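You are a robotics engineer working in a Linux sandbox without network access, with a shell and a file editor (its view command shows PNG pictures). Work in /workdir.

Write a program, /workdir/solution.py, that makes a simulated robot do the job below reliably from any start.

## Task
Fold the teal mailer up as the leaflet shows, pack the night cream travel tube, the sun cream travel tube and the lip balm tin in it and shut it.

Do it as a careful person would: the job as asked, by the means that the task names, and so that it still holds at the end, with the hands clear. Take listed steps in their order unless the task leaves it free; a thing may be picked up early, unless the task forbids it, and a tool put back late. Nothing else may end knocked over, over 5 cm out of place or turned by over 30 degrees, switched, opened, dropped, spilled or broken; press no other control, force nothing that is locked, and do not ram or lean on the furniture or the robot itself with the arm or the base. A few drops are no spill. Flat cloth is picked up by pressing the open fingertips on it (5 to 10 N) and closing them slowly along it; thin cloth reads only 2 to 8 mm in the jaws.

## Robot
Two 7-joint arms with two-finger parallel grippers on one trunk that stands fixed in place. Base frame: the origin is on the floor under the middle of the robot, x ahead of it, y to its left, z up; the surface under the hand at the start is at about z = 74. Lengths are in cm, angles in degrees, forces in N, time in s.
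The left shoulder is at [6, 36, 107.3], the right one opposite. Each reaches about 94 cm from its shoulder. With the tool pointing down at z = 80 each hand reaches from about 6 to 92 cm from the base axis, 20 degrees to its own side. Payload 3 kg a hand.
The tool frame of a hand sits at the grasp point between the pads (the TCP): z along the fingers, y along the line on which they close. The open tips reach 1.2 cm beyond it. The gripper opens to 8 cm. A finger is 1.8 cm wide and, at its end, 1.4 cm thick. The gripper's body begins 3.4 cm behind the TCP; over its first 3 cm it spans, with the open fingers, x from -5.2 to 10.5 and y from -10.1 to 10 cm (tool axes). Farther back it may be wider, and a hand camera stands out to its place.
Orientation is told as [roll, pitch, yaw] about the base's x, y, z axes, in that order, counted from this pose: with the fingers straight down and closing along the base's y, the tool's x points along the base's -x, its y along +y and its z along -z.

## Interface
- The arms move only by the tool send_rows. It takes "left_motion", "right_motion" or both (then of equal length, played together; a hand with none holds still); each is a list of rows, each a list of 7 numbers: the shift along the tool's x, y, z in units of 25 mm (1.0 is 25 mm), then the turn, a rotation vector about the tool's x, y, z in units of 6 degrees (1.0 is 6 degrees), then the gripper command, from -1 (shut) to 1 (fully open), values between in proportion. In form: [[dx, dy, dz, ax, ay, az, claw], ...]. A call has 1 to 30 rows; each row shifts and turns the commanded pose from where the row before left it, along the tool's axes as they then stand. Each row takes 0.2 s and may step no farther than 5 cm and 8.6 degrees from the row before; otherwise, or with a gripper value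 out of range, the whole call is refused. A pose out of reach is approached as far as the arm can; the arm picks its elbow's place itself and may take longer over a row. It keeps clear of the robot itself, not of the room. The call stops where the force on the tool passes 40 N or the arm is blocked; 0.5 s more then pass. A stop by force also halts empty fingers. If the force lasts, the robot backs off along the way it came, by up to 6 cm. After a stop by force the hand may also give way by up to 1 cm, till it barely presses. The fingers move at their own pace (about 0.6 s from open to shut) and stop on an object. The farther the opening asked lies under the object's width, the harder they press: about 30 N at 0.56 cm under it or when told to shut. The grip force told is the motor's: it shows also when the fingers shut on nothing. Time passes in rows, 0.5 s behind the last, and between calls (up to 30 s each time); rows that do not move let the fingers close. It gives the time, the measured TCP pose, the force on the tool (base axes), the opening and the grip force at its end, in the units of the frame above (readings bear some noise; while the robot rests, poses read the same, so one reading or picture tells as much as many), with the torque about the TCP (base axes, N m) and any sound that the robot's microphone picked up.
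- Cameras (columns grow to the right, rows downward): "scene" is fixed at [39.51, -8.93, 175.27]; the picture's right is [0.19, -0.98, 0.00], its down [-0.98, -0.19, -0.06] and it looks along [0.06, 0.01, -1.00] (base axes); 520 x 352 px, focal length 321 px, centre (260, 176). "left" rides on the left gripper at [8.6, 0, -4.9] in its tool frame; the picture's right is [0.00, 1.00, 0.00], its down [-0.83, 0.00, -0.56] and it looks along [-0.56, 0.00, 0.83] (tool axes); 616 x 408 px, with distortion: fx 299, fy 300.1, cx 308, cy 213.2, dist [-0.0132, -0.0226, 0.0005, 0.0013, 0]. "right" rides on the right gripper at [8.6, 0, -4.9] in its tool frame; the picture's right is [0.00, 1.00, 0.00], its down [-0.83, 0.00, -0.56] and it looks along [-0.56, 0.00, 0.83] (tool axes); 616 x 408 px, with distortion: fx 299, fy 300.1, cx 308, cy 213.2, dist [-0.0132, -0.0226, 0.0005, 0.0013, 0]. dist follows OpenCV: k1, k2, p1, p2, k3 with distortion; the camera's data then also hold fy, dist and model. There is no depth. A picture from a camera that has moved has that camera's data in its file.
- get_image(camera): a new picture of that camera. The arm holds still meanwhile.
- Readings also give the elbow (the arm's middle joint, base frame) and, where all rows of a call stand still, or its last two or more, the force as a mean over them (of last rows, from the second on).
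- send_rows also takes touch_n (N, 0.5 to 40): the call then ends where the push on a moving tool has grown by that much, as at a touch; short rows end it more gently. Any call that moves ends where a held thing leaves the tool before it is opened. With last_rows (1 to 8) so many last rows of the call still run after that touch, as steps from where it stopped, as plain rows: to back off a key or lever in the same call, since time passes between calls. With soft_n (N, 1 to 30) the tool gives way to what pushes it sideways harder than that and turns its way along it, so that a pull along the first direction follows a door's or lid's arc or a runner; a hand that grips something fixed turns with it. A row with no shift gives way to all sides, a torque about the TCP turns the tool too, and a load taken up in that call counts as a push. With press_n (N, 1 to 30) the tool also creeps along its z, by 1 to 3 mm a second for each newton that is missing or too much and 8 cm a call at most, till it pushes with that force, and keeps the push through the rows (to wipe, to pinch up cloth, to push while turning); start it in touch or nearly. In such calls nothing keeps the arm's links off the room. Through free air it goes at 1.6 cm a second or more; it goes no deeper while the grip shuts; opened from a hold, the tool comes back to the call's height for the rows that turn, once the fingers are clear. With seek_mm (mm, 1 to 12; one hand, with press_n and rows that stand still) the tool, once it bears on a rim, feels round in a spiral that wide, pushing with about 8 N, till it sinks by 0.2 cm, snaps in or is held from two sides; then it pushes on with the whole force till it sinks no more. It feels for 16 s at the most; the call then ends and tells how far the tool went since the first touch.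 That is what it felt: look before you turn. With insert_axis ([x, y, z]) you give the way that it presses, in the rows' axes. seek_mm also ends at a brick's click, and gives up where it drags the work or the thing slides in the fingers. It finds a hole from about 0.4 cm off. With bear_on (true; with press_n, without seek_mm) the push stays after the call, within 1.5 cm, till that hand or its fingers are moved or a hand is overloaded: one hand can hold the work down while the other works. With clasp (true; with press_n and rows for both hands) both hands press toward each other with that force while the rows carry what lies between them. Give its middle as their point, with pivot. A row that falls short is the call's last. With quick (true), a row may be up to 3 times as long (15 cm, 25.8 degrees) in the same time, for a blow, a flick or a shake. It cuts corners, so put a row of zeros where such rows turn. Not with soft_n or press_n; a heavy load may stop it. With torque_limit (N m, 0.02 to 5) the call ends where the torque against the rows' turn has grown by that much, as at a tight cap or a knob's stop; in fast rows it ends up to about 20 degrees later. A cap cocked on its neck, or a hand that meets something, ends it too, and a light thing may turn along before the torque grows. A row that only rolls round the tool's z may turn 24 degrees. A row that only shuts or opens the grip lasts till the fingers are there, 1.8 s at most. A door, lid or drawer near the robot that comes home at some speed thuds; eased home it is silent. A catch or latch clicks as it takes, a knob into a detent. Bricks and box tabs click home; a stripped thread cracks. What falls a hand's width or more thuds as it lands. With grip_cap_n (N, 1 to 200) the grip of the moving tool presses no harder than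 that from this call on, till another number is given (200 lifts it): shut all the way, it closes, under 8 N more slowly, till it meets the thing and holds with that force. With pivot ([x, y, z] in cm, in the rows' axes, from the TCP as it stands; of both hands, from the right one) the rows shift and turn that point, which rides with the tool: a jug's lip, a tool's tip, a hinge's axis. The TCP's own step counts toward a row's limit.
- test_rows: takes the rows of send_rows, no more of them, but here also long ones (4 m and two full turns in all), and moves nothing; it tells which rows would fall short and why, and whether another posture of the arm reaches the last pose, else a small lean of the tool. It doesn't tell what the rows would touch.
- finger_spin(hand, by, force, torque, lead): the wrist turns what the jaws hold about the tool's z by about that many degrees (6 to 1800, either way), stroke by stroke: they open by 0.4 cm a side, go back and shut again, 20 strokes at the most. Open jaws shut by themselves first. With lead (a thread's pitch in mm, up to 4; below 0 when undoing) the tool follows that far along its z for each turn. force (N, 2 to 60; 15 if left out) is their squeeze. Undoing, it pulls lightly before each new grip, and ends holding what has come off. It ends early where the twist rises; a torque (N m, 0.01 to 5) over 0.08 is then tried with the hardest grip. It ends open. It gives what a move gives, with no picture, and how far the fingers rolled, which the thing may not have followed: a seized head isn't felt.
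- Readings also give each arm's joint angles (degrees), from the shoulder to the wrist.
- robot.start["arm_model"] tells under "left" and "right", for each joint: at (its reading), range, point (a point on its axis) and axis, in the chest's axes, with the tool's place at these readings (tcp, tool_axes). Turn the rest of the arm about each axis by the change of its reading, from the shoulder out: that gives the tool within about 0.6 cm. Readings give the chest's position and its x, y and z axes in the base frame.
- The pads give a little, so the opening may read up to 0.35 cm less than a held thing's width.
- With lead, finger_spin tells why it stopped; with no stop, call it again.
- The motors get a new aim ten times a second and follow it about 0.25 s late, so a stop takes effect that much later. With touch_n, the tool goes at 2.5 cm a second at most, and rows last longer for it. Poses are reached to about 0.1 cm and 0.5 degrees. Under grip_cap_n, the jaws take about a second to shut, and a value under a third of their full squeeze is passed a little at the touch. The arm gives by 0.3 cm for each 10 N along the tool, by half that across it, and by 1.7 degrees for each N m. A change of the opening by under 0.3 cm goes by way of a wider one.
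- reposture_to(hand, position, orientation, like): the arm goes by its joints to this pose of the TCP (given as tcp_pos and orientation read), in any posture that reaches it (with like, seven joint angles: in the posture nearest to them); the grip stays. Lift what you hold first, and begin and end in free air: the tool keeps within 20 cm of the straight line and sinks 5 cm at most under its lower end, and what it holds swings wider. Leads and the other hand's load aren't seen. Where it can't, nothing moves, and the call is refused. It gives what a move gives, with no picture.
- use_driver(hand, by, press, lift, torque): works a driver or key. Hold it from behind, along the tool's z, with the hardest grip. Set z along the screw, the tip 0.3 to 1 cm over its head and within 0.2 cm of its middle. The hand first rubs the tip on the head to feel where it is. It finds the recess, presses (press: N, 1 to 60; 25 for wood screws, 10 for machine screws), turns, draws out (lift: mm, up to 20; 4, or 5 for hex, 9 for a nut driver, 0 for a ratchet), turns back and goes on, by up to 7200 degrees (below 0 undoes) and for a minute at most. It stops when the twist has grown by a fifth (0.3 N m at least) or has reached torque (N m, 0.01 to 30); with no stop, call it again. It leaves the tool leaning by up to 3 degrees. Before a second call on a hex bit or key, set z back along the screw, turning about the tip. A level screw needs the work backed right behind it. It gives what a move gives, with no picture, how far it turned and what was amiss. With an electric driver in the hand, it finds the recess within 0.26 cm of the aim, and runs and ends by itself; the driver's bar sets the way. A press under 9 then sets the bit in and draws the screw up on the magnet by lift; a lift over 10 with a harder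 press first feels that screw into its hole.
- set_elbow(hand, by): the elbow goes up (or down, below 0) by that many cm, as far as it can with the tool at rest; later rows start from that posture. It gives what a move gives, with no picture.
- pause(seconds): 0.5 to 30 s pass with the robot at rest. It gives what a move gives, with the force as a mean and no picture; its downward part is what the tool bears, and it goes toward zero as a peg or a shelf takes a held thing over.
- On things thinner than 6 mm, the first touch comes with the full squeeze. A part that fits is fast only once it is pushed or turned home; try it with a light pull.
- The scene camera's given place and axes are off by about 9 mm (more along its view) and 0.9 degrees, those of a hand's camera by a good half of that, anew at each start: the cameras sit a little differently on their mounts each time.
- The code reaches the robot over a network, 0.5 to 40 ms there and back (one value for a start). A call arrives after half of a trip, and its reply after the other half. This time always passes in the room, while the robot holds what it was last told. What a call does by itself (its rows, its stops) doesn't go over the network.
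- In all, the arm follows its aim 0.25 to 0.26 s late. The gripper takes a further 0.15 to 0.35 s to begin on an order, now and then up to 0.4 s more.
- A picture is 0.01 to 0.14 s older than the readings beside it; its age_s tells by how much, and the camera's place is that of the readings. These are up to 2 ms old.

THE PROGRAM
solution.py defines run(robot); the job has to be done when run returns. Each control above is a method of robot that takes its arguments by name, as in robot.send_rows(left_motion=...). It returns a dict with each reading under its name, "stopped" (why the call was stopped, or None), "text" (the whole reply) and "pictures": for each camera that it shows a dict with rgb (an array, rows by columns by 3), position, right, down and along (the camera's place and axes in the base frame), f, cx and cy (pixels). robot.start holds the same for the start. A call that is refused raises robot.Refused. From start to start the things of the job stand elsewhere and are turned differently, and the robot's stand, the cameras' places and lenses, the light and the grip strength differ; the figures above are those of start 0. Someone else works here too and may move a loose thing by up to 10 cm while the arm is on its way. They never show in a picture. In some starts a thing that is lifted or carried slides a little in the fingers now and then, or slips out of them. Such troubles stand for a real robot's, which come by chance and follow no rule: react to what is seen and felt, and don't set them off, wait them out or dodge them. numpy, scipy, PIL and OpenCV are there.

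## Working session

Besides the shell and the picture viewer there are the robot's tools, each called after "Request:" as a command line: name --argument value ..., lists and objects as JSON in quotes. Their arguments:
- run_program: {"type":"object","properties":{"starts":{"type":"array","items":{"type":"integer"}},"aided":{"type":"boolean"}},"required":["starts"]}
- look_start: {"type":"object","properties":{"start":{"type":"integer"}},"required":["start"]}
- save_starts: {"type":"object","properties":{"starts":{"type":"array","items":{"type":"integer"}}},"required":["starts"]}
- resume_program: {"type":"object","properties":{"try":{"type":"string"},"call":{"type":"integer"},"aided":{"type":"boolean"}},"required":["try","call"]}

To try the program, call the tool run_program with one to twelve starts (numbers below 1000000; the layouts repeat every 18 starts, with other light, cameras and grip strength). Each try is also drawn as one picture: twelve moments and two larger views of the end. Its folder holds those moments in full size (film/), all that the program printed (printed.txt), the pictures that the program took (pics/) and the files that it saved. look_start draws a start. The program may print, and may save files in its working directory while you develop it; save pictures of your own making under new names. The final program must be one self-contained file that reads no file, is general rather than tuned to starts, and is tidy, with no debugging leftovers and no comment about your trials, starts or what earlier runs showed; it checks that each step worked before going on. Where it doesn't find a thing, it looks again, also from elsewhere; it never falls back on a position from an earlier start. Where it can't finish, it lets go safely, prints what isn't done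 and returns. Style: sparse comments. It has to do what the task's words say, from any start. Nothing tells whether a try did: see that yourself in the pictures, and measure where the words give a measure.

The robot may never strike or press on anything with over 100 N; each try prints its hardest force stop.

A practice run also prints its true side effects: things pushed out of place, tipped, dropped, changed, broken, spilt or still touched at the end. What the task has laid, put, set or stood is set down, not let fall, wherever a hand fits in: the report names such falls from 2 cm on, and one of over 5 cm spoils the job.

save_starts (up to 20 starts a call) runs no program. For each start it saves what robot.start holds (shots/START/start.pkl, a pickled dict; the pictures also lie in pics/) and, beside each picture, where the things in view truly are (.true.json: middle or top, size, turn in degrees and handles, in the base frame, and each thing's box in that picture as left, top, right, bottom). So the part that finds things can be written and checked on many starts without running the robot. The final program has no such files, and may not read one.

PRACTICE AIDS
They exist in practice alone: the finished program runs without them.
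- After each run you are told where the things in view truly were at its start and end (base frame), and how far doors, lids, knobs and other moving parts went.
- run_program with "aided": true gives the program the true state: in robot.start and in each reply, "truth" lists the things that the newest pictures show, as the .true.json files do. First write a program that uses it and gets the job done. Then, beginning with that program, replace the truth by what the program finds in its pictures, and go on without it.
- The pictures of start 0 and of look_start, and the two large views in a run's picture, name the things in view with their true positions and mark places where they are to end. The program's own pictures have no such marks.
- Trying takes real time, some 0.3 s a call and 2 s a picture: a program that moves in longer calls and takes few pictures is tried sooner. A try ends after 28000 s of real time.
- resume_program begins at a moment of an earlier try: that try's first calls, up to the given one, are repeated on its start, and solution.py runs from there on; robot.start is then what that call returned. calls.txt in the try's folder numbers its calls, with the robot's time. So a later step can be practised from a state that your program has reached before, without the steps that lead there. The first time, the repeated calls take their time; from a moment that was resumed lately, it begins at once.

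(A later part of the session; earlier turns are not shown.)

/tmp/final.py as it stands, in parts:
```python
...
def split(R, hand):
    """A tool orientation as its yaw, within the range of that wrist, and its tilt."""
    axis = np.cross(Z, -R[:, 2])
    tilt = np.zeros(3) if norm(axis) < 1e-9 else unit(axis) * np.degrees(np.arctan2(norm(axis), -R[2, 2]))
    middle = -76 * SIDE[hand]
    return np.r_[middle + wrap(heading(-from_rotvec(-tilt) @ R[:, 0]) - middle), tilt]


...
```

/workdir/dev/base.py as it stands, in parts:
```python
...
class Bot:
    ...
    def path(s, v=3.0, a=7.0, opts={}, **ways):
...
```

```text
truly, at the start (base frame, cm): teal mailer middle [62.6, 5.1, 74.1], turned -13.0 degrees; night cream travel tube middle [51.4, 37.2, 74.8], turned -84.0 degrees; teal mailer inside top [62.6, 5.5, 74.3], turned -13.0 degrees; sun cream travel tube middle [50.7, -17.5, 74.8], turned -82.0 degrees; lip balm tin middle [67.4, -21.0, 74.9], turned -5.0 degrees; teal mailer left lid wing middle [56.4, 23.7, 74.1], turned to 0.0 degrees (shut 90.0, open 0.0); teal mailer lid middle [66.3, 21.3, 74.1], turned to -0.0 degrees (shut 90.0, open 0.0); teal mailer left back ear middle [53.2, 15.7, 74.1], turned to 0.0 degrees (shut 90.0, open 0.0); teal mailer back wall middle [64.4, 13.3, 74.1], turned to -0.0 degrees (shut 90.0, open 0.0); teal mailer tuck flap middle [68.0, 29.0, 74.1], turned to -0.0 degrees (shut 90.0, open 0.0); teal mailer left outer wall middle [50.8, 7.8, 74.1], turned to -0.0 degrees (shut 90.0, open 0.0); teal mailer right lid wing middle [76.3, 19.1, 74.1], turned to 0.0 degrees (shut 90.0, open 0.0); teal mailer left wall top middle [47.8, 8.5, 74.1], turned to 0.0 degrees (shut 90.0, open 0.0); teal mailer left inner wall middle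 [44.8, 9.1, 74.1], turned to 0.0 degrees (shut 90.0, open 0.0); teal mailer right back ear middle [75.6, 10.6, 74.1], turned to 0.0 degrees (shut 90.0, open 0.0); teal mailer right outer wall middle [74.4, 2.4, 74.1], turned to -0.0 degrees (shut 90.0, open 0.0)
truly, at the end (base frame, cm): teal mailer right wall top middle [54.6, -9.1, 79.7], turned to 89.0 degrees (shut 90.0, open 0.0); teal mailer left wall top middle [54.3, 9.0, 79.7], turned to 88.2 degrees (shut 90.0, open 0.0); teal mailer right outer wall middle [54.6, -9.4, 76.9], turned to 89.5 degrees (shut 90.0, open 0.0); teal mailer left outer wall middle [54.2, 9.3, 76.9], turned to 89.5 degrees (shut 90.0, open 0.0); teal mailer right lid wing middle [54.6, -8.1, 77.4], turned to 94.7 degrees (shut 90.0, open 0.0); teal mailer right inner wall middle [54.6, -8.7, 77.0], turned to 90.2 degrees (shut 90.0, open 0.0); teal mailer left lid wing middle [54.3, 8.0, 77.4], turned to 94.9 degrees (shut 90.0, open 0.0); teal mailer left inner wall middle [54.3, 8.6, 77.0], turned to 91.1 degrees (shut 90.0, open 0.0); teal mailer lid middle [54.4, -0.1, 79.4], turned to 91.0 degrees (shut 90.0, open 0.0); teal mailer front wall middle [48.7, -0.2, 76.9], turned to 89.0 degrees (shut 90.0, open 0.0); teal mailer back wall middle [60.0, 0.0, 76.9], turned to 91.4 degrees (shut 90.0, open 0.0)
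truly, parts that move: teal mailer left lid wing turns from 90 (shut) to 0 (open) degrees: 0 at the start, -0.8 to 172 on the way, 94.9 at the end; teal mailer lid turns from 90 (shut) to 0 (open) degrees: -0 at the start, -1.6 to 91 on the way, 91 at the end; teal mailer left back ear turns from 90 (shut) to 0 (open) degrees: 0 at the start, 0 to 90.1 on the way, 89.5 at the end; teal mailer back wall turns from 90 (shut) to 0 (open) degrees: -0 at the start, -0.3 to 114.2 on the way, 91.4 at the end; teal mailer tuck flap turns from 90 (shut) to 0 (open) degrees: -0 at the start, -0.1 to 113.3 on the way, 88.5 at the end; teal mailer left outer wall turns from 90 (shut) to 0 (open) degrees: -0 at the start, -0.1 to 90.5 on the way, 89.5 at the end; teal mailer right lid wing turns from 90 (shut) to 0 (open) degrees: 0 at the start, 0 to 172 on the way, 94.7 at the end; teal mailer left wall top turns from 90 (shut) to 0 (open) degrees: 0 at the start, 0 to 98.8 on the way, 88.2 at the end
Trouble with packing the sun cream tube: stopped in row 10 (right hand): the held thing left the tool; the commanded pose is now the measured one
The mailer is folded, packed and shut.

start 104: the program ran to its end; ended at 748 s after 387 calls; force stops 0; side effects: none; picture: runs/072_start104/film.png
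truly, at the start (base frame, cm): teal mailer middle [61.5, -6.7, 74.1], turned 47.0 degrees; night cream travel tube middle [70.6, 33.6, 74.8], turned -106.0 degrees; teal mailer inside top [61.2, -6.4, 74.3], turned 47.0 degrees; sun cream travel tube middle [70.1, -22.7, 74.8], turned -88.0 degrees; lip balm tin middle [62.2, -37.3, 74.9], turned -138.0 degrees; teal mailer right lid wing middle [56.2, 12.2, 74.1], turned to 0.0 degrees (shut 90.0, open 0.0); teal mailer right back ear middle [63.3, 7.4, 74.1], turned to 0.0 degrees (shut 90.0, open 0.0); teal mailer right inner wall middle [74.0, 6.6, 74.1], turned to 0.0 degrees (shut 90.0, open 0.0); teal mailer right wall top middle [71.9, 4.4, 74.1], turned to 0.0 degrees (shut 90.0, open 0.0); teal mailer right outer wall middle [69.8, 2.2, 74.1], turned to -0.0 degrees (shut 90.0, open 0.0); teal mailer lid middle [49.4, 4.7, 74.1], turned to -0.0 degrees (shut 90.0, open 0.0); teal mailer back wall middle [55.4, -0.9, 74.1], turned to -0.0 degrees (shut 90.0, open 0.0); teal mailer tuck flap middle [43.6, 10.1, 74.1], turned to -0.0 degrees (shut 90.0, open 0.0); teal mailer right front ear middle [75.4, -3.9, 74.1], turned to -0.0 degrees (shut 90.0, open 0.0); teal mailer left front ear middle [59.7, -20.7, 74.1], turned to -0.0 degrees (shut 90.0, open 0.0); teal mailer front wall middle [67.6, -12.4, 74.1], turned to 0.0 degrees (shut 90.0, open 0.0)
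truly, at the end (base frame, cm): teal mailer left wall top middle [53.9, 10.0, 79.7], turned to 88.9 degrees (shut 90.0, open 0.0); teal mailer right wall top middle [53.9, -8.0, 79.7], turned to 89.3 degrees (shut 90.0, open 0.0); teal mailer left outer wall middle [53.9, 10.3, 76.9], turned to 89.5 degrees (shut 90.0, open 0.0); teal mailer left lid wing middle [53.8, 9.0, 77.4], turned to 95.3 degrees (shut 90.0, open 0.0); teal mailer left inner wall middle [53.9, 9.6, 77.0], turned to 90.3 degrees (shut 90.0, open 0.0); teal mailer right outer wall middle [53.9, -8.4, 76.9], turned to 89.5 degrees (shut 90.0, open 0.0); teal mailer right lid wing middle [53.9, -7.0, 77.4], turned to 95.1 degrees (shut 90.0, open 0.0); teal mailer right inner wall middle [53.9, -7.7, 77.0], turned to 89.9 degrees (shut 90.0, open 0.0); teal mailer lid middle [53.9, 1.0, 79.4], turned to 91.0 degrees (shut 90.0, open 0.0); teal mailer front wall middle [48.2, 1.0, 76.9], turned to 89.0 degrees (shut 90.0, open 0.0); teal mailer back wall middle [59.5, 1.0, 76.9], turned to 91.4 degrees (shut 90.0, open 0.0)
truly, parts that move: teal mailer right lid wing turns from 90 (shut) to 0 (open) degrees: 0 at the start, 0 to 172 on the way, 95.1 at the end; teal mailer right back ear turns from 90 (shut) to 0 (open) degrees: 0 at the start, 0 to 91.4 on the way, 89.5 at the end; teal mailer right inner wall turns from 90 (shut) to 0 (open) degrees: 0 at the start, 0 to 106.7 on the way, 89.9 at the end; teal mailer right wall top turns from 90 (shut) to 0 (open) degrees: 0 at the start, 0 to 98.9 on the way, 89.3 at the end; teal mailer right outer wall turns from 90 (shut) to 0 (open) degrees: -0 at the start, -0.1 to 90.6 on the way, 89.5 at the end; teal mailer lid turns from 90 (shut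) to 0 (open) degrees: -0 at the start, -0.9 to 91 on the way, 91 at the end; teal mailer back wall turns from 90 (shut) to 0 (open) degrees: -0 at the start, -0.1 to 114.3 on the way, 91.4 at the end; teal mailer tuck flap turns from 90 (shut) to 0 (open) degrees: -0 at the start, -1.1 to 112.9 on the way, 88.5 at the end
The mailer is folded, packed and shut.

start 105: the program ran to its end; ended at 724 s after 372 calls; force stops 0; side effects: none; picture: runs/072_start105/film.png
truly, at the start (base frame, cm): teal mailer middle [57.1, -15.5, 74.1], turned 0.0 degrees; night cream travel tube middle [54.8, 29.0, 74.8], turned -119.0 degrees; teal mailer inside top [57.0, -15.1, 74.3], turned 0.0 degrees; sun cream travel tube middle [58.4, -36.7, 74.8], turned -87.0 degrees; lip balm tin middle [77.8, -37.0, 74.9], turned -126.0 degrees; teal mailer front wall middle [57.1, -23.8, 74.1], turned to 0.0 degrees (shut 90.0, open 0.0); teal mailer left front ear middle [45.6, -23.8, 74.1], turned to -0.0 degrees (shut 90.0, open 0.0); teal mailer right front ear middle [68.6, -23.6, 74.1], turned to -0.0 degrees (shut 90.0, open 0.0); teal mailer tuck flap middle [56.9, 9.1, 74.1], turned to -0.0 degrees (shut 90.0, open 0.0); teal mailer right lid wing middle [67.1, 1.4, 74.1], turned to 0.0 degrees (shut 90.0, open 0.0); teal mailer lid middle [56.9, 1.2, 74.1], turned to -0.0 degrees (shut 90.0, open 0.0); teal mailer left outer wall middle [45.0, -15.6, 74.1], turned to -0.0 degrees (shut 90.0, open 0.0); teal mailer left wall top middle [41.9, -15.6, 74.1], turned to -0.0 degrees (shut 90.0, open 0.0); teal mailer left inner wall middle [38.8, -15.6, 74.1], turned to -0.0 degrees (shut 90.0, open 0.0); teal mailer right back ear middle [68.5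, -7.1, 74.1], turned to 0.0 degrees (shut 90.0, open 0.0); teal mailer back wall middle [57.0, -7.0, 74.1], turned to -0.0 degrees (shut 90.0, open 0.0)
truly, at the end (base frame, cm): teal mailer left wall top middle [53.0, 9.9, 79.7], turned to 86.9 degrees (shut 90.0, open 0.0); teal mailer right wall top middle [53.6, -8.1, 79.7], turned to 88.4 degrees (shut 90.0, open 0.0); teal mailer left outer wall middle [53.0, 10.3, 76.9], turned to 89.5 degrees (shut 90.0, open 0.0); teal mailer right outer wall middle [53.6, -8.4, 76.9], turned to 89.5 degrees (shut 90.0, open 0.0); teal mailer left lid wing middle [53.1, 8.9, 77.4], turned to 95.6 degrees (shut 90.0, open 0.0); teal mailer left inner wall middle [53.1, 9.5, 77.0], turned to 92.3 degrees (shut 90.0, open 0.0); teal mailer right lid wing middle [53.6, -7.1, 77.4], turned to 94.7 degrees (shut 90.0, open 0.0); teal mailer right inner wall middle [53.6, -7.7, 77.0], turned to 90.8 degrees (shut 90.0, open 0.0); teal mailer lid middle [53.4, 0.9, 79.4], turned to 91.0 degrees (shut 90.0, open 0.0); teal mailer front wall middle [47.6, 0.7, 76.9], turned to 89.0 degrees (shut 90.0, open 0.0); teal mailer tuck flap middle [47.9, 0.7, 76.8], turned to 88.5 degrees (shut 90.0, open 0.0); teal mailer back wall middle [58.9, 1.1, 76.9], turned to 91.4 degrees (shut 90.0, open 0.0)
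truly, parts that move: teal mailer front wall turns from 90 (shut) to 0 (open) degrees: 0 at the start, 0 to 132.9 on the way, 89 at the end; teal mailer left front ear turns from 90 (shut) to 0 (open) degrees: -0 at the start, -0 to 163.6 on the way, 89.5 at the end; teal mailer right front ear turns from 90 (shut) to 0 (open) degrees: -0 at the start, -0 to 163.2 on the way, 89.5 at the end; teal mailer tuck flap turns from 90 (shut) to 0 (open) degrees: -0 at the start, -0 to 121.7 on the way, 88.5 at the end; teal mailer right lid wing turns from 90 (shut) to 0 (open) degrees: 0 at the start, 0 to 172 on the way, 94.7 at the end; teal mailer lid turns from 90 (shut) to 0 (open) degrees: -0 at the start, -1.7 to 91 on the way, 91 at the end; teal mailer left outer wall turns from 90 (shut) to 0 (open) degrees: -0 at the start, -0.1 to 90.5 on the way, 89.5 at the end; teal mailer left wall top turns from 90 (shut) to 0 (open) degrees: -0 at the start, -0 to 91.9 on the way, 86.9 at the end
The mailer is folded, packed and shut.

start 106: the program ran to its end; ended at 861 s after 449 calls; force stops 0; side effects: none; picture: runs/072_start106/film.png
truly, at the start (base frame, cm): teal mailer middle [55.7, 9.1, 74.1], turned 140.0 degrees; night cream travel tube middle [52.9, 38.4, 74.8], turned -88.0 degrees; teal mailer inside top [55.4, 8.8, 74.3], turned 140.0 degrees; sun cream travel tube middle [45.4, -22.9, 74.8], turned -73.0 degrees; lip balm tin middle [48.3, -36.2, 74.9], turned 135.0 degrees; teal mailer right front ear middle [52.3, 22.8, 74.1], turned to -0.0 degrees (shut 90.0, open 0.0); teal mailer left lid wing middle [52.6, -10.3, 74.1], turned to 0.0 degrees (shut 90.0, open 0.0); teal mailer right outer wall middle [46.4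, 17.0, 74.1], turned to -0.0 degrees (shut 90.0, open 0.0); teal mailer right wall top middle [44.1, 19.0, 74.1], turned to 0.0 degrees (shut 90.0, open 0.0); teal mailer tuck flap middle [39.8, -9.6, 74.1], turned to -0.0 degrees (shut 90.0, open 0.0); teal mailer right inner wall middle [41.8, 20.9, 74.1], turned to 0.0 degrees (shut 90.0, open 0.0); teal mailer front wall middle [61.1, 15.5, 74.1], turned to 0.0 degrees (shut 90.0, open 0.0); teal mailer lid middle [44.9, -3.6, 74.1], turned to -0.0 degrees (shut 90.0, open 0.0); teal mailer right back ear middle [41.6, 10.2, 74.1], turned to 0.0 degrees (shut 90.0, open 0.0); teal mailer left back ear middle [59.0, -4.6, 74.1], turned to 0.0 degrees (shut 90.0, open 0.0); teal mailer back wall middle [50.2, 2.7, 74.1], turned to -0.0 degrees (shut 90.0, open 0.0)
truly, at the end (base frame, cm): teal mailer right wall top middle [53.9, -9.1, 79.7], turned to 86.9 degrees (shut 90.0, open 0.0); teal mailer left wall top middle [53.5, 9.0, 79.7], turned to 89.5 degrees (shut 90.0, open 0.0); teal mailer right outer wall middle [53.9, -9.4, 76.9], turned to 89.5 degrees (shut 90.0, open 0.0); teal mailer left outer wall middle [53.5, 9.3, 76.9], turned to 89.5 degrees (shut 90.0, open 0.0); teal mailer right lid wing middle [53.8, -8.1, 77.4], turned to 95.7 degrees (shut 90.0, open 0.0); teal mailer right inner wall middle [53.8, -8.7, 77.0], turned to 92.4 degrees (shut 90.0, open 0.0); teal mailer left lid wing middle [53.6, 7.9, 77.4], turned to 95.6 degrees (shut 90.0, open 0.0); teal mailer left inner wall middle [53.6, 8.6, 77.0], turned to 89.7 degrees (shut 90.0, open 0.0); teal mailer lid middle [53.7, -0.1, 79.4], turned to 91.0 degrees (shut 90.0, open 0.0); teal mailer front wall middle [48.0, -0.2, 76.9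], turned to 89.0 degrees (shut 90.0, open 0.0); teal mailer back wall middle [59.3, 0.0, 76.9], turned to 91.4 degrees (shut 90.0, open 0.0); mailer leaflet middle [87.4, 9.3, 87.3], turned -95.0 degrees
truly, parts that move: teal mailer right front ear turns from 90 (shut) to 0 (open) degrees: -0 at the start, -0.1 to 164.4 on the way, 89.5 at the end; teal mailer left lid wing turns from 90 (shut) to 0 (open) degrees: 0 at the start, -1.5 to 172 on the way, 95.6 at the end; teal mailer right outer wall turns from 90 (shut) to 0 (open) degrees: -0 at the start, -0 to 90.5 on the way, 89.5 at the end; teal mailer right wall top turns from 90 (shut) to 0 (open) degrees: 0 at the start, 0 to 88.7 on the way, 86.9 at the end; teal mailer tuck flap turns from 90 (shut) to 0 (open) degrees: -0 at the start, -0.2 to 124.9 on the way, 88.5 at the end; teal mailer right inner wall turns from 90 (shut) to 0 (open) degrees: 0 at the start, 0 to 115.9 on the way, 92.4 at the end; teal mailer front wall turns from 90 (shut) to 0 (open) degrees: 0 at the start, 0 to 133.6 on the way, 89 at the end; teal mailer lid turns from 90 (shut) to 0 (open) degrees: -0 at the start, -0.7 to 91 on the way, 91 at the end
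The mailer is folded, packed and shut.

start 107: the program ran to its end; ended at 813 s after 421 calls; force stops 1, the hardest at 40 N; side effects: none; picture: runs/072_start107/film.png
truly, at the start (base frame, cm): teal mailer middle [67.4, 6.3, 74.1], turned 70.0 degrees; night cream travel tube middle [52.3, 33.8, 74.8], turned -76.0 degrees; teal mailer inside top [67.0, 6.4, 74.3], turned 70.0 degrees; sun cream travel tube middle [48.8, -27.1, 74.8], turned -89.0 degrees; lip balm tin middle [60.2, -28.1, 74.9], turned -25.0 degrees; teal mailer left inner wall middle [61.0, -10.8, 74.1], turned to 0.0 degrees (shut 90.0, open 0.0); teal mailer right lid wing middle [55.3, 21.7, 74.1], turned to 0.0 degrees (shut 90.0, open 0.0); teal mailer right back ear middle [63.7, 19.9, 74.1], turned to 0.0 degrees (shut 90.0, open 0.0); teal mailer left wall top middle [62.1, -7.9, 74.1], turned to 0.0 degrees (shut 90.0, open 0.0); teal mailer lid middle [51.8, 12.1, 74.1], turned to -0.0 degrees (shut 90.0, open 0.0); teal mailer right wall top middle [72.7, 20.5, 74.1], turned to 0.0 degrees (shut 90.0, open 0.0); teal mailer right outer wall middle [71.7, 17.6, 74.1], turned to -0.0 degrees (shut 90.0, open 0.0); teal mailer back wall middle [59.5, 9.3, 74.1], turned to -0.0 degrees (shut 90.0, open 0.0); teal mailer right inner wall middle [73.8, 23.4, 74.1], turned to 0.0 degrees (shut 90.0, open 0.0); teal mailer left outer wall middle [63.2, -5.0, 74.1], turned to -0.0 degrees (shut 90.0, open 0.0); teal mailer tuck flap middle [44.4, 14.9, 74.1], turned to -0.0 degrees (shut 90.0, open 0.0)
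truly, at the end (base frame, cm): teal mailer left wall top middle [54.0, 9.2, 79.7], turned to 89.1 degrees (shut 90.0, open 0.0); teal mailer right wall top middle [54.3, -8.8, 79.7], turned to 88.8 degrees (shut 90.0, open 0.0); teal mailer left outer wall middle [54.0, 9.5, 76.9], turned to 89.5 degrees (shut 90.0, open 0.0); teal mailer right outer wall middle [54.3, -9.2, 76.9], turned to 89.5 degrees (shut 90.0, open 0.0); teal mailer left lid wing middle [54.0, 8.2, 77.4], turned to 95.7 degrees (shut 90.0, open 0.0); teal mailer left inner wall middle [54.0, 8.8, 77.0], turned to 90.1 degrees (shut 90.0, open 0.0); teal mailer right lid wing middle [54.2, -7.8, 77.4], turned to 95.4 degrees (shut 90.0, open 0.0); teal mailer right inner wall middle [54.3, -8.5, 77.0], turned to 90.4 degrees (shut 90.0, open 0.0); teal mailer lid middle [54.1, 0.2, 79.4], turned to 91.0 degrees (shut 90.0, open 0.0); teal mailer front wall middle [48.4, 0.1, 76.9], turned to 89.0 degrees (shut 90.0, open 0.0); teal mailer back wall middle [59.7, 0.3, 76.9], turned to 91.4 degrees (shut 90.0, open 0.0)
truly, parts that move: teal mailer left inner wall turns from 90 (shut) to 0 (open) degrees: 0 at the start, 0 to 106.1 on the way, 90.1 at the end; teal mailer right lid wing turns from 90 (shut) to 0 (open) degrees: 0 at the start, 0 to 172 on the way, 95.4 at the end; teal mailer right back ear turns from 90 (shut) to 0 (open) degrees: 0 at the start, 0 to 91 on the way, 89.5 at the end; teal mailer left wall top turns from 90 (shut) to 0 (open) degrees: 0 at the start, 0 to 99.3 on the way, 89.1 at the end; teal mailer lid turns from 90 (shut) to 0 (open) degrees: -0 at the start, -1.1 to 91 on the way, 91 at the end; teal mailer right wall top turns from 90 (shut) to 0 (open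) degrees: 0 at the start, 0 to 99.4 on the way, 88.8 at the end; teal mailer right outer wall turns from 90 (shut) to 0 (open) degrees: -0 at the start, -0 to 90.5 on the way, 89.5 at the end; teal mailer back wall turns from 90 (shut) to 0 (open) degrees: -0 at the start, -0.2 to 114.4 on the way, 91.4 at the end
The mailer is folded, packed and shut.

start 108: the program ran to its end; ended at 698 s after 357 calls; force stops 0; side effects: none; picture: runs/072_start108/film.png
truly, at the start (base frame, cm): teal mailer middle [52.9, 2.0, 74.1], turned -128.0 degrees; night cream travel tube middle [56.4, 23.9, 74.8], turned -63.0 degrees; teal mailer inside top [53.2, 1.7, 74.3], turned -128.0 degrees; sun cream travel tube middle [41.7, -33.9, 74.8], turned -112.0 degrees; lip balm tin middle [53.5, -37.7, 74.9], turned 155.0 degrees; teal mailer left front ear middle [53.5, 16.1, 74.1], turned to -0.0 degrees (shut 90.0, open 0.0); teal mailer left wall top middle [62.3, 13.9, 74.1], turned to 0.0 degrees (shut 90.0, open 0.0); teal mailer left outer wall middle [60.4, 11.5, 74.1], turned to -0.0 degrees (shut 90.0, open 0.0); teal mailer left inner wall middle [64.2, 16.3, 74.1], turned to 0.0 degrees (shut 90.0, open 0.0); teal mailer right lid wing middle [59.7, -16.4, 74.1], turned to 0.0 degrees (shut 90.0, open 0.0); teal mailer front wall middle [46.3, 7.2, 74.1], turned to 0.0 degrees (shut 90.0, open 0.0); teal mailer left back ear middle [66.5, 5.8, 74.1], turned to 0.0 degrees (shut 90.0, open 0.0); teal mailer tuck flap middle [72.1, -13.2, 74.1], turned to -0.0 degrees (shut 90.0, open 0.0); teal mailer right back ear middle [52.3, -12.1, 74.1], turned to 0.0 degrees (shut 90.0, open 0.0); teal mailer lid middle [65.9, -8.3, 74.1],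 turned to -0.0 degrees (shut 90.0, open 0.0); teal mailer back wall middle [59.5, -3.2, 74.1], turned to -0.0 degrees (shut 90.0, open 0.0)
truly, at the end (base frame, cm): teal mailer middle [53.6, 0.4, 74.1], turned -90.0 degrees; teal mailer right wall top middle [53.6, -8.6, 79.7], turned to 88.5 degrees (shut 90.0, open 0.0); teal mailer left wall top middle [53.6, 9.4, 79.7], turned to 89.4 degrees (shut 90.0, open 0.0); teal mailer right outer wall middle [53.6, -9.0, 76.9], turned to 89.5 degrees (shut 90.0, open 0.0); teal mailer left outer wall middle [53.6, 9.7, 76.9], turned to 89.5 degrees (shut 90.0, open 0.0); teal mailer right lid wing middle [53.6, -7.7, 77.4], turned to 94.6 degrees (shut 90.0, open 0.0); teal mailer right inner wall middle [53.6, -8.3, 77.0], turned to 90.8 degrees (shut 90.0, open 0.0); teal mailer left lid wing middle [53.6, 8.4, 77.4], turned to 95.4 degrees (shut 90.0, open 0.0); teal mailer left inner wall middle [53.6, 9.0, 77.0], turned to 89.9 degrees (shut 90.0, open 0.0); teal mailer lid middle [53.6, 0.4, 79.4], turned to 91.0 degrees (shut 90.0, open 0.0); teal mailer front wall middle [47.9, 0.4, 76.9], turned to 89.0 degrees (shut 90.0, open 0.0); teal mailer back wall middle [59.2, 0.4, 76.9], turned to 91.4 degrees (shut 90.0, open 0.0)
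truly, parts that move: teal mailer left front ear turns from 90 (shut) to 0 (open) degrees: -0 at the start, -0 to 163.9 on the way, 89.5 at the end; teal mailer left wall top turns from 90 (shut) to 0 (open) degrees: 0 at the start, 0 to 99.2 on the way, 89.4 at the end; teal mailer left outer wall turns from 90 (shut) to 0 (open) degrees: -0 at the start, -0.1 to 90.5 on the way, 89.5 at the end; teal mailer left inner wall turns from 90 (shut) to 0 (open) degrees: 0 at the start, 0 to 104.6 on the way, 89.9 at the end; teal mailer right lid wing turns from 90 (shut) to 0 (open) degrees: 0 at the start, 0 to 172 on the way, 94.6 at the end; teal mailer front wall turns from 90 (shut) to 0 (open) degrees: 0 at the start, 0 to 131.6 on the way, 89 at the end; teal mailer left back ear turns from 90 (shut) to 0 (open) degrees: 0 at the start, 0 to 90.1 on the way, 89.5 at the end; teal mailer tuck flap turns from 90 (shut) to 0 (open) degrees: -0 at the start, -0 to 120.7 on the way, 88.5 at the end
The mailer is folded, packed and shut.

start 109: the program ran to its end; ended at 741 s after 383 calls; force stops 0; side effects: none; picture: runs/072_start109/film.png
truly, at the start (base frame, cm): teal mailer middle [56.3, -0.6, 74.1], turned -65.0 degrees; night cream travel tube middle [54.1, 43.3, 74.8], turned -71.0 degrees; teal mailer inside top [56.7, -0.5, 74.3], turned -65.0 degrees; sun cream travel tube middle [52.2, -22.8, 74.8], turned -128.0 degrees; lip balm tin middle [74.7, -15.5, 74.9], turned -20.0 degrees; teal mailer right front ear middle [53.8, -14.6, 74.1], turned to -0.0 degrees (shut 90.0, open 0.0); teal mailer left inner wall middle [48.5, 15.8, 74.1], turned to 0.0 degrees (shut 90.0, open 0.0); teal mailer left wall top middle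 [49.8, 13.1, 74.1], turned to 0.0 degrees (shut 90.0, open 0.0); teal mailer left back ear middle [58.9, 13.3, 74.1], turned to 0.0 degrees (shut 90.0, open 0.0); teal mailer left outer wall middle [51.1, 10.3, 74.1], turned to -0.0 degrees (shut 90.0, open 0.0); teal mailer front wall middle [48.8, -4.2, 74.1], turned to 0.0 degrees (shut 90.0, open 0.0); teal mailer right wall top middle [62.8, -14.4, 74.1], turned to 0.0 degrees (shut 90.0, open 0.0); teal mailer left lid wing middle [67.1, 15.8, 74.1], turned to 0.0 degrees (shut 90.0, open 0.0); teal mailer right outer wall middle [61.5, -11.6, 74.1], turned to -0.0 degrees (shut 90.0, open 0.0); teal mailer right inner wall middle [64.1, -17.1, 74.1], turned to 0.0 degrees (shut 90.0, open 0.0); teal mailer left front ear middle [43.9, 6.2, 74.1], turned to -0.0 degrees (shut 90.0, open 0.0)
truly, at the end (base frame, cm): teal mailer left wall top middle [54.4, 9.1, 79.7], turned to 89.4 degrees (shut 90.0, open 0.0); teal mailer right wall top middle [54.6, -8.9, 79.7], turned to 89.3 degrees (shut 90.0, open 0.0); teal mailer left outer wall middle [54.4, 9.5, 76.9], turned to 89.5 degrees (shut 90.0, open 0.0); teal mailer left lid wing middle [54.4, 8.1, 77.4], turned to 94.6 degrees (shut 90.0, open 0.0); teal mailer right outer wall middle [54.6, -9.2, 76.9], turned to 89.5 degrees (shut 90.0, open 0.0); teal mailer left inner wall middle [54.4, 8.7, 77.0], turned to 89.9 degrees (shut 90.0, open 0.0); teal mailer right lid wing middle [54.6, -7.9, 77.4], turned to 94.9 degrees (shut 90.0, open 0.0); teal mailer right inner wall middle [54.6, -8.5, 77.0], turned to 90.0 degrees (shut 90.0, open 0.0); teal mailer lid middle [54.5, 0.1, 79.4], turned to 91.0 degrees (shut 90.0, open 0.0); teal mailer front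 wall middle [48.8, 0.0, 76.9], turned to 89.0 degrees (shut 90.0, open 0.0); teal mailer back wall middle [60.1, 0.2, 76.9], turned to 91.4 degrees (shut 90.0, open 0.0)
truly, parts that move: teal mailer right front ear turns from 90 (shut) to 0 (open) degrees: -0 at the start, -1.2 to 162.1 on the way, 89.5 at the end; teal mailer left inner wall turns from 90 (shut) to 0 (open) degrees: 0 at the start, 0 to 109.4 on the way, 89.9 at the end; teal mailer left wall top turns from 90 (shut) to 0 (open) degrees: 0 at the start, -0.1 to 99 on the way, 89.4 at the end; teal mailer left back ear turns from 90 (shut) to 0 (open) degrees: 0 at the start, 0 to 90.1 on the way, 89.5 at the end; teal mailer left outer wall turns from 90 (shut) to 0 (open) degrees: -0 at the start, -0.2 to 90.5 on the way, 89.5 at the end; teal mailer front wall turns from 90 (shut) to 0 (open) degrees: 0 at the start, -0.1 to 134.9 on the way, 89 at the end; teal mailer right wall top turns from 90 (shut) to 0 (open) degrees: 0 at the start, -0.1 to 99.2 on the way, 89.3 at the end; teal mailer left lid wing turns from 90 (shut) to 0 (open) degrees: 0 at the start, 0 to 172 on the way, 94.6 at the end
Trouble with clearing the sun cream tube away: stopped in row 9 (right hand): the held thing left the tool; the commanded pose is now the measured one
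The mailer is folded, packed and shut.

start 110: the program ran to its end; ended at 687 s after 355 calls; force stops 0; side effects: none; picture: runs/072_start110/film.png
truly, at the start (base frame, cm): teal mailer middle [56.7, -0.3, 74.1], turned -131.0 degrees; night cream travel tube middle [56.6, 28.2, 74.8], turned -70.0 degrees; teal mailer inside top [57.0, -0.6, 74.3], turned -131.0 degrees; sun cream travel tube middle [51.0, -27.1, 74.8], turned -108.0 degrees; lip balm tin middle [76.7, -36.7, 74.9], turned 120.0 degrees; teal mailer left front ear middle [58.1, 13.7, 74.1], turned to -0.0 degrees (shut 90.0, open 0.0); teal mailer front wall middle [50.5, 5.2, 74.1], turned to 0.0 degrees (shut 90.0, open 0.0); teal mailer right inner wall middle [44.7, -14.0, 74.1], turned to 0.0 degrees (shut 90.0, open 0.0); teal mailer right wall top middle [46.7, -11.7, 74.1], turned to 0.0 degrees (shut 90.0, open 0.0); teal mailer right back ear middle [55.4, -14.4, 74.1], turned to 0.0 degrees (shut 90.0, open 0.0); teal mailer right outer wall middle [48.8, -9.4, 74.1], turned to -0.0 degrees (shut 90.0, open 0.0); teal mailer left outer wall middle [64.7, 8.8, 74.1], turned to -0.0 degrees (shut 90.0, open 0.0); teal mailer right lid wing middle [62.6, -19.1, 74.1], turned to 0.0 degrees (shut 90.0, open 0.0); teal mailer left wall top middle [66.8, 11.1, 74.1], turned to 0.0 degrees (shut 90.0, open 0.0); teal mailer left inner wall middle [68.8, 13.4, 74.1], turned to 0.0 degrees (shut 90.0, open 0.0); teal mailer right front ear middle [43.0, -3.5, 74.1], turned to -0.0 degrees (shut 90.0, open 0.0)
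truly, at the end (base frame, cm): teal mailer left wall top middle [54.5, 8.8, 79.7], turned to 88.4 degrees (shut 90.0, open 0.0); teal mailer right wall top middle [54.2, -9.3, 79.7], turned to 88.7 degrees (shut 90.0, open 0.0); teal mailer left outer wall middle [54.5, 9.1, 76.9], turned to 89.5 degrees (shut 90.0, open 0.0); teal mailer left lid wing middle [54.5, 7.8, 77.4], turned to 95.6 degrees (shut 90.0, open 0.0); teal mailer left inner wall middle [54.5, 8.4, 77.0], turned to 90.9 degrees (shut 90.0, open 0.0); teal mailer right outer wall middle [54.2, -9.6, 76.9], turned to 89.5 degrees (shut 90.0, open 0.0); teal mailer right lid wing middle [54.2, -8.2, 77.4], turned to 95.7 degrees (shut 90.0, open 0.0); teal mailer right inner wall middle [54.2, -8.9, 77.0], turned to 90.6 degrees (shut 90.0, open 0.0); teal mailer lid middle [54.4, -0.2, 79.4], turned to 91.0 degrees (shut 90.0, open 0.0); teal mailer front wall middle [48.7, -0.2, 76.9], turned to 89.0 degrees (shut 90.0, open 0.0); teal mailer back wall middle [59.9, -0.3, 76.9], turned to 91.4 degrees (shut 90.0, open 0.0)
truly, parts that move: teal mailer left front ear turns from 90 (shut) to 0 (open) degrees: -0 at the start, -0.7 to 166.6 on the way, 89.5 at the end; teal mailer front wall turns from 90 (shut) to 0 (open) degrees: 0 at the start, 0 to 134.6 on the way, 89 at the end; teal mailer right inner wall turns from 90 (shut) to 0 (open) degrees: 0 at the start, 0 to 109.5 on the way, 90.6 at the end; teal mailer right wall top turns from 90 (shut) to 0 (open) degrees: 0 at the start, 0 to 99 on the way, 88.7 at the end; teal mailer right back ear turns from 90 (shut) to 0 (open) degrees: 0 at the start, 0 to 91.4 on the way, 89.5 at the end; teal mailer right outer wall turns from 90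 (shut) to 0 (open) degrees: -0 at the start, -0 to 90.5 on the way, 89.5 at the end; teal mailer left outer wall turns from 90 (shut) to 0 (open) degrees: -0 at the start, -0.2 to 90.5 on the way, 89.5 at the end; teal mailer right lid wing turns from 90 (shut) to 0 (open) degrees: 0 at the start, 0 to 172 on the way, 95.7 at the end
The mailer is folded, packed and shut.

start 111: the program ran to its end; ended at 709 s after 368 calls; force stops 0; side effects: none; picture: runs/072_start111/film.png
truly, at the start (base frame, cm): teal mailer middle [56.0, -6.2, 74.1], turned -8.0 degrees; night cream travel tube middle [53.3, 35.4, 74.8], turned -70.0 degrees; teal mailer inside top [56.0, -5.8, 74.3], turned -8.0 degrees; sun cream travel tube middle [50.7, -24.9, 74.8], turned -126.0 degrees; lip balm tin middle [45.1, -36.6, 74.9], turned 125.0 degrees; teal mailer front wall middle [54.8, -14.4, 74.1], turned to 0.0 degrees (shut 90.0, open 0.0); teal mailer left lid wing middle [48.3, 11.9, 74.1], turned to 0.0 degrees (shut 90.0, open 0.0); teal mailer lid middle [58.4, 10.3, 74.1], turned to -0.0 degrees (shut 90.0, open 0.0); teal mailer tuck flap middle [59.6, 18.1, 74.1], turned to -0.0 degrees (shut 90.0, open 0.0); teal mailer back wall middle [57.2, 2.2, 74.1], turned to -0.0 degrees (shut 90.0, open 0.0); teal mailer left back ear middle [45.8, 3.7, 74.1], turned to 0.0 degrees (shut 90.0, open 0.0); teal mailer left front ear middle [43.4, -12.7, 74.1], turned to -0.0 degrees (shut 90.0, open 0.0); teal mailer right front ear middle [66.1, -16.0, 74.1], turned to -0.0 degrees (shut 90.0, open 0.0); teal mailer right lid wing middle [68.5, 8.9, 74.1], turned to 0.0 degrees (shut 90.0, open 0.0); teal mailer left outer wall middle [44.0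, -4.4, 74.1], turned to -0.0 degrees (shut 90.0, open 0.0); teal mailer right back ear middle [68.5, 0.3, 74.1], turned to 0.0 degrees (shut 90.0, open 0.0)
truly, at the end (base frame, cm): teal mailer right wall top middle [54.2, -8.8, 79.7], turned to 87.2 degrees (shut 90.0, open 0.0); teal mailer left wall top middle [53.5, 9.2, 79.7], turned to 89.1 degrees (shut 90.0, open 0.0); teal mailer right outer wall middle [54.2, -9.1, 76.9], turned to 89.5 degrees (shut 90.0, open 0.0); teal mailer right lid wing middle [54.1, -7.8, 77.4], turned to 95.6 degrees (shut 90.0, open 0.0); teal mailer right inner wall middle [54.1, -8.4, 77.0], turned to 92.1 degrees (shut 90.0, open 0.0); teal mailer left outer wall middle [53.5, 9.5, 76.9], turned to 89.5 degrees (shut 90.0, open 0.0); teal mailer left lid wing middle [53.5, 8.2, 77.4], turned to 96.0 degrees (shut 90.0, open 0.0); teal mailer left inner wall middle [53.5, 8.8, 77.0], turned to 90.2 degrees (shut 90.0, open 0.0); teal mailer lid middle [53.8, 0.2, 79.4], turned to 91.0 degrees (shut 90.0, open 0.0); teal mailer front wall middle [48.1, 0.0, 76.9], turned to 89.0 degrees (shut 90.0, open 0.0); teal mailer back wall middle [59.4, 0.4, 76.9], turned to 91.4 degrees (shut 90.0, open 0.0)
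truly, parts that move: teal mailer front wall turns from 90 (shut) to 0 (open) degrees: 0 at the start, 0 to 135 on the way, 89 at the end; teal mailer left lid wing turns from 90 (shut) to 0 (open) degrees: 0 at the start, -1.5 to 172 on the way, 96 at the end; teal mailer lid turns from 90 (shut) to 0 (open) degrees: -0 at the start, -1.3 to 91 on the way, 91 at the end; teal mailer tuck flap turns from 90 (shut) to 0 (open) degrees: -0 at the start, -0 to 119.4 on the way, 88.5 at the end; teal mailer back wall turns from 90 (shut) to 0 (open) degrees: -0 at the start, -0.3 to 114.8 on the way, 91.4 at the end; teal mailer left back ear turns from 90 (shut) to 0 (open) degrees: 0 at the start, 0 to 90.1 on the way, 89.5 at the end; teal mailer left front ear turns from 90 (shut) to 0 (open) degrees: -0 at the start, -1.4 to 165.1 on the way, 89.5 at the end; teal mailer right front ear turns from 90 (shut) to 0 (open) degrees: -0 at the start, -1.4 to 161.8 on the way, 89.5 at the end
The mailer is folded, packed and shut.
```

```bash
cd /workdir; cp solution.py dev/final_072.py; ls runs/072_start100 runs/072_start100/film; ls runs/072_start100/pics | tail -22; tail -5 runs/072_start100/calls.txt | cut -c1-200; grep -n -i -E 'stopp|thud' runs/072_start103/calls.txt runs/072_start107/calls.txt runs/072_start109/calls.txt | cut -c1-260 | head -20
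```

```text
runs/072_start100:
calls.txt
film
film.png
pics
printed.txt
solution.py

runs/072_start100/film:
00_0s.png
01_28s.png
02_66s.png
03_91s.png
04_119s.png
05_152s.png
06_230s.png
07_290s.png
08_365s.png
09_454s.png
10_628s.png
11_732s.png
345_left.json
345_left.png
348_left.json
348_left.png
355_left.json
355_left.png
357_left.json
357_left.png
358_right.json
358_right.png
377_left.json
377_left.png
378_right.json
378_right.png
396_left.json
396_left.png
397_right.json
397_right.png
422_left.json
422_left.png
423_right.json
423_right.png
371 725.3 s send_rows
372 729.6 s send_rows
373 732.2 s reposture_to
374 732.2 s get_image
375 732.3 s get_image
```

View /workdir/runs/072_start103/film.png

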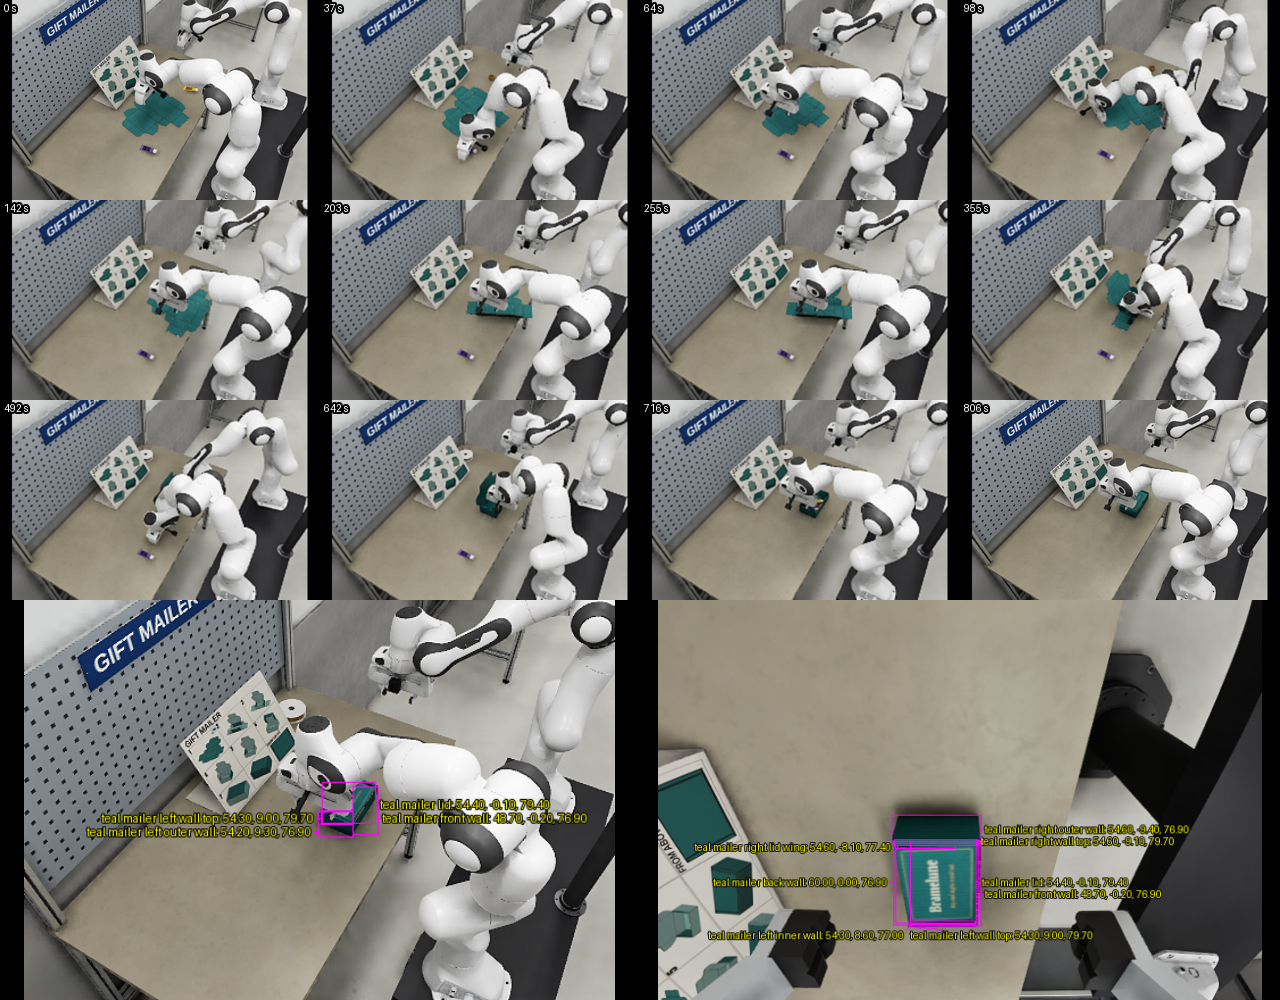

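```bash
cd /workdir; cat > dev/packed.py <<'EOF'
import sys,glob,os
from PIL import Image,ImageDraw
run=sys.argv[1]; ds=sorted(glob.glob(f'/workdir/runs/{run}_start*'))
W,H=320,230; M=Image.new('RGB',(W*4,H*((len(ds)+3)//4)))
for i,d in enumerate(ds):
    ps=sorted(glob.glob(d+'/pics/*.png'),key=lambda p:int(os.path.basename(p).split('_')[0]))
    n=lambda p:int(os.path.basename(p).split('_')[0])
    single=[p for p in ps if not any(abs(n(q)-n(p))==1 for q in ps) and n(p)>0]
    im=Image.open(single[-1]).crop((108,40,508,328)).resize((W,H)); ImageDraw.Draw(im).text((4,4),d.split('start')[-1]+' '+os.path.basename(single[-1]),fill='yellow')
    M.paste(im,(i%4*W,i//4*H))
M.save('/workdir/pics/m.png')
EOF
python3 dev/packed.py 072
```

```text
(no output)
```

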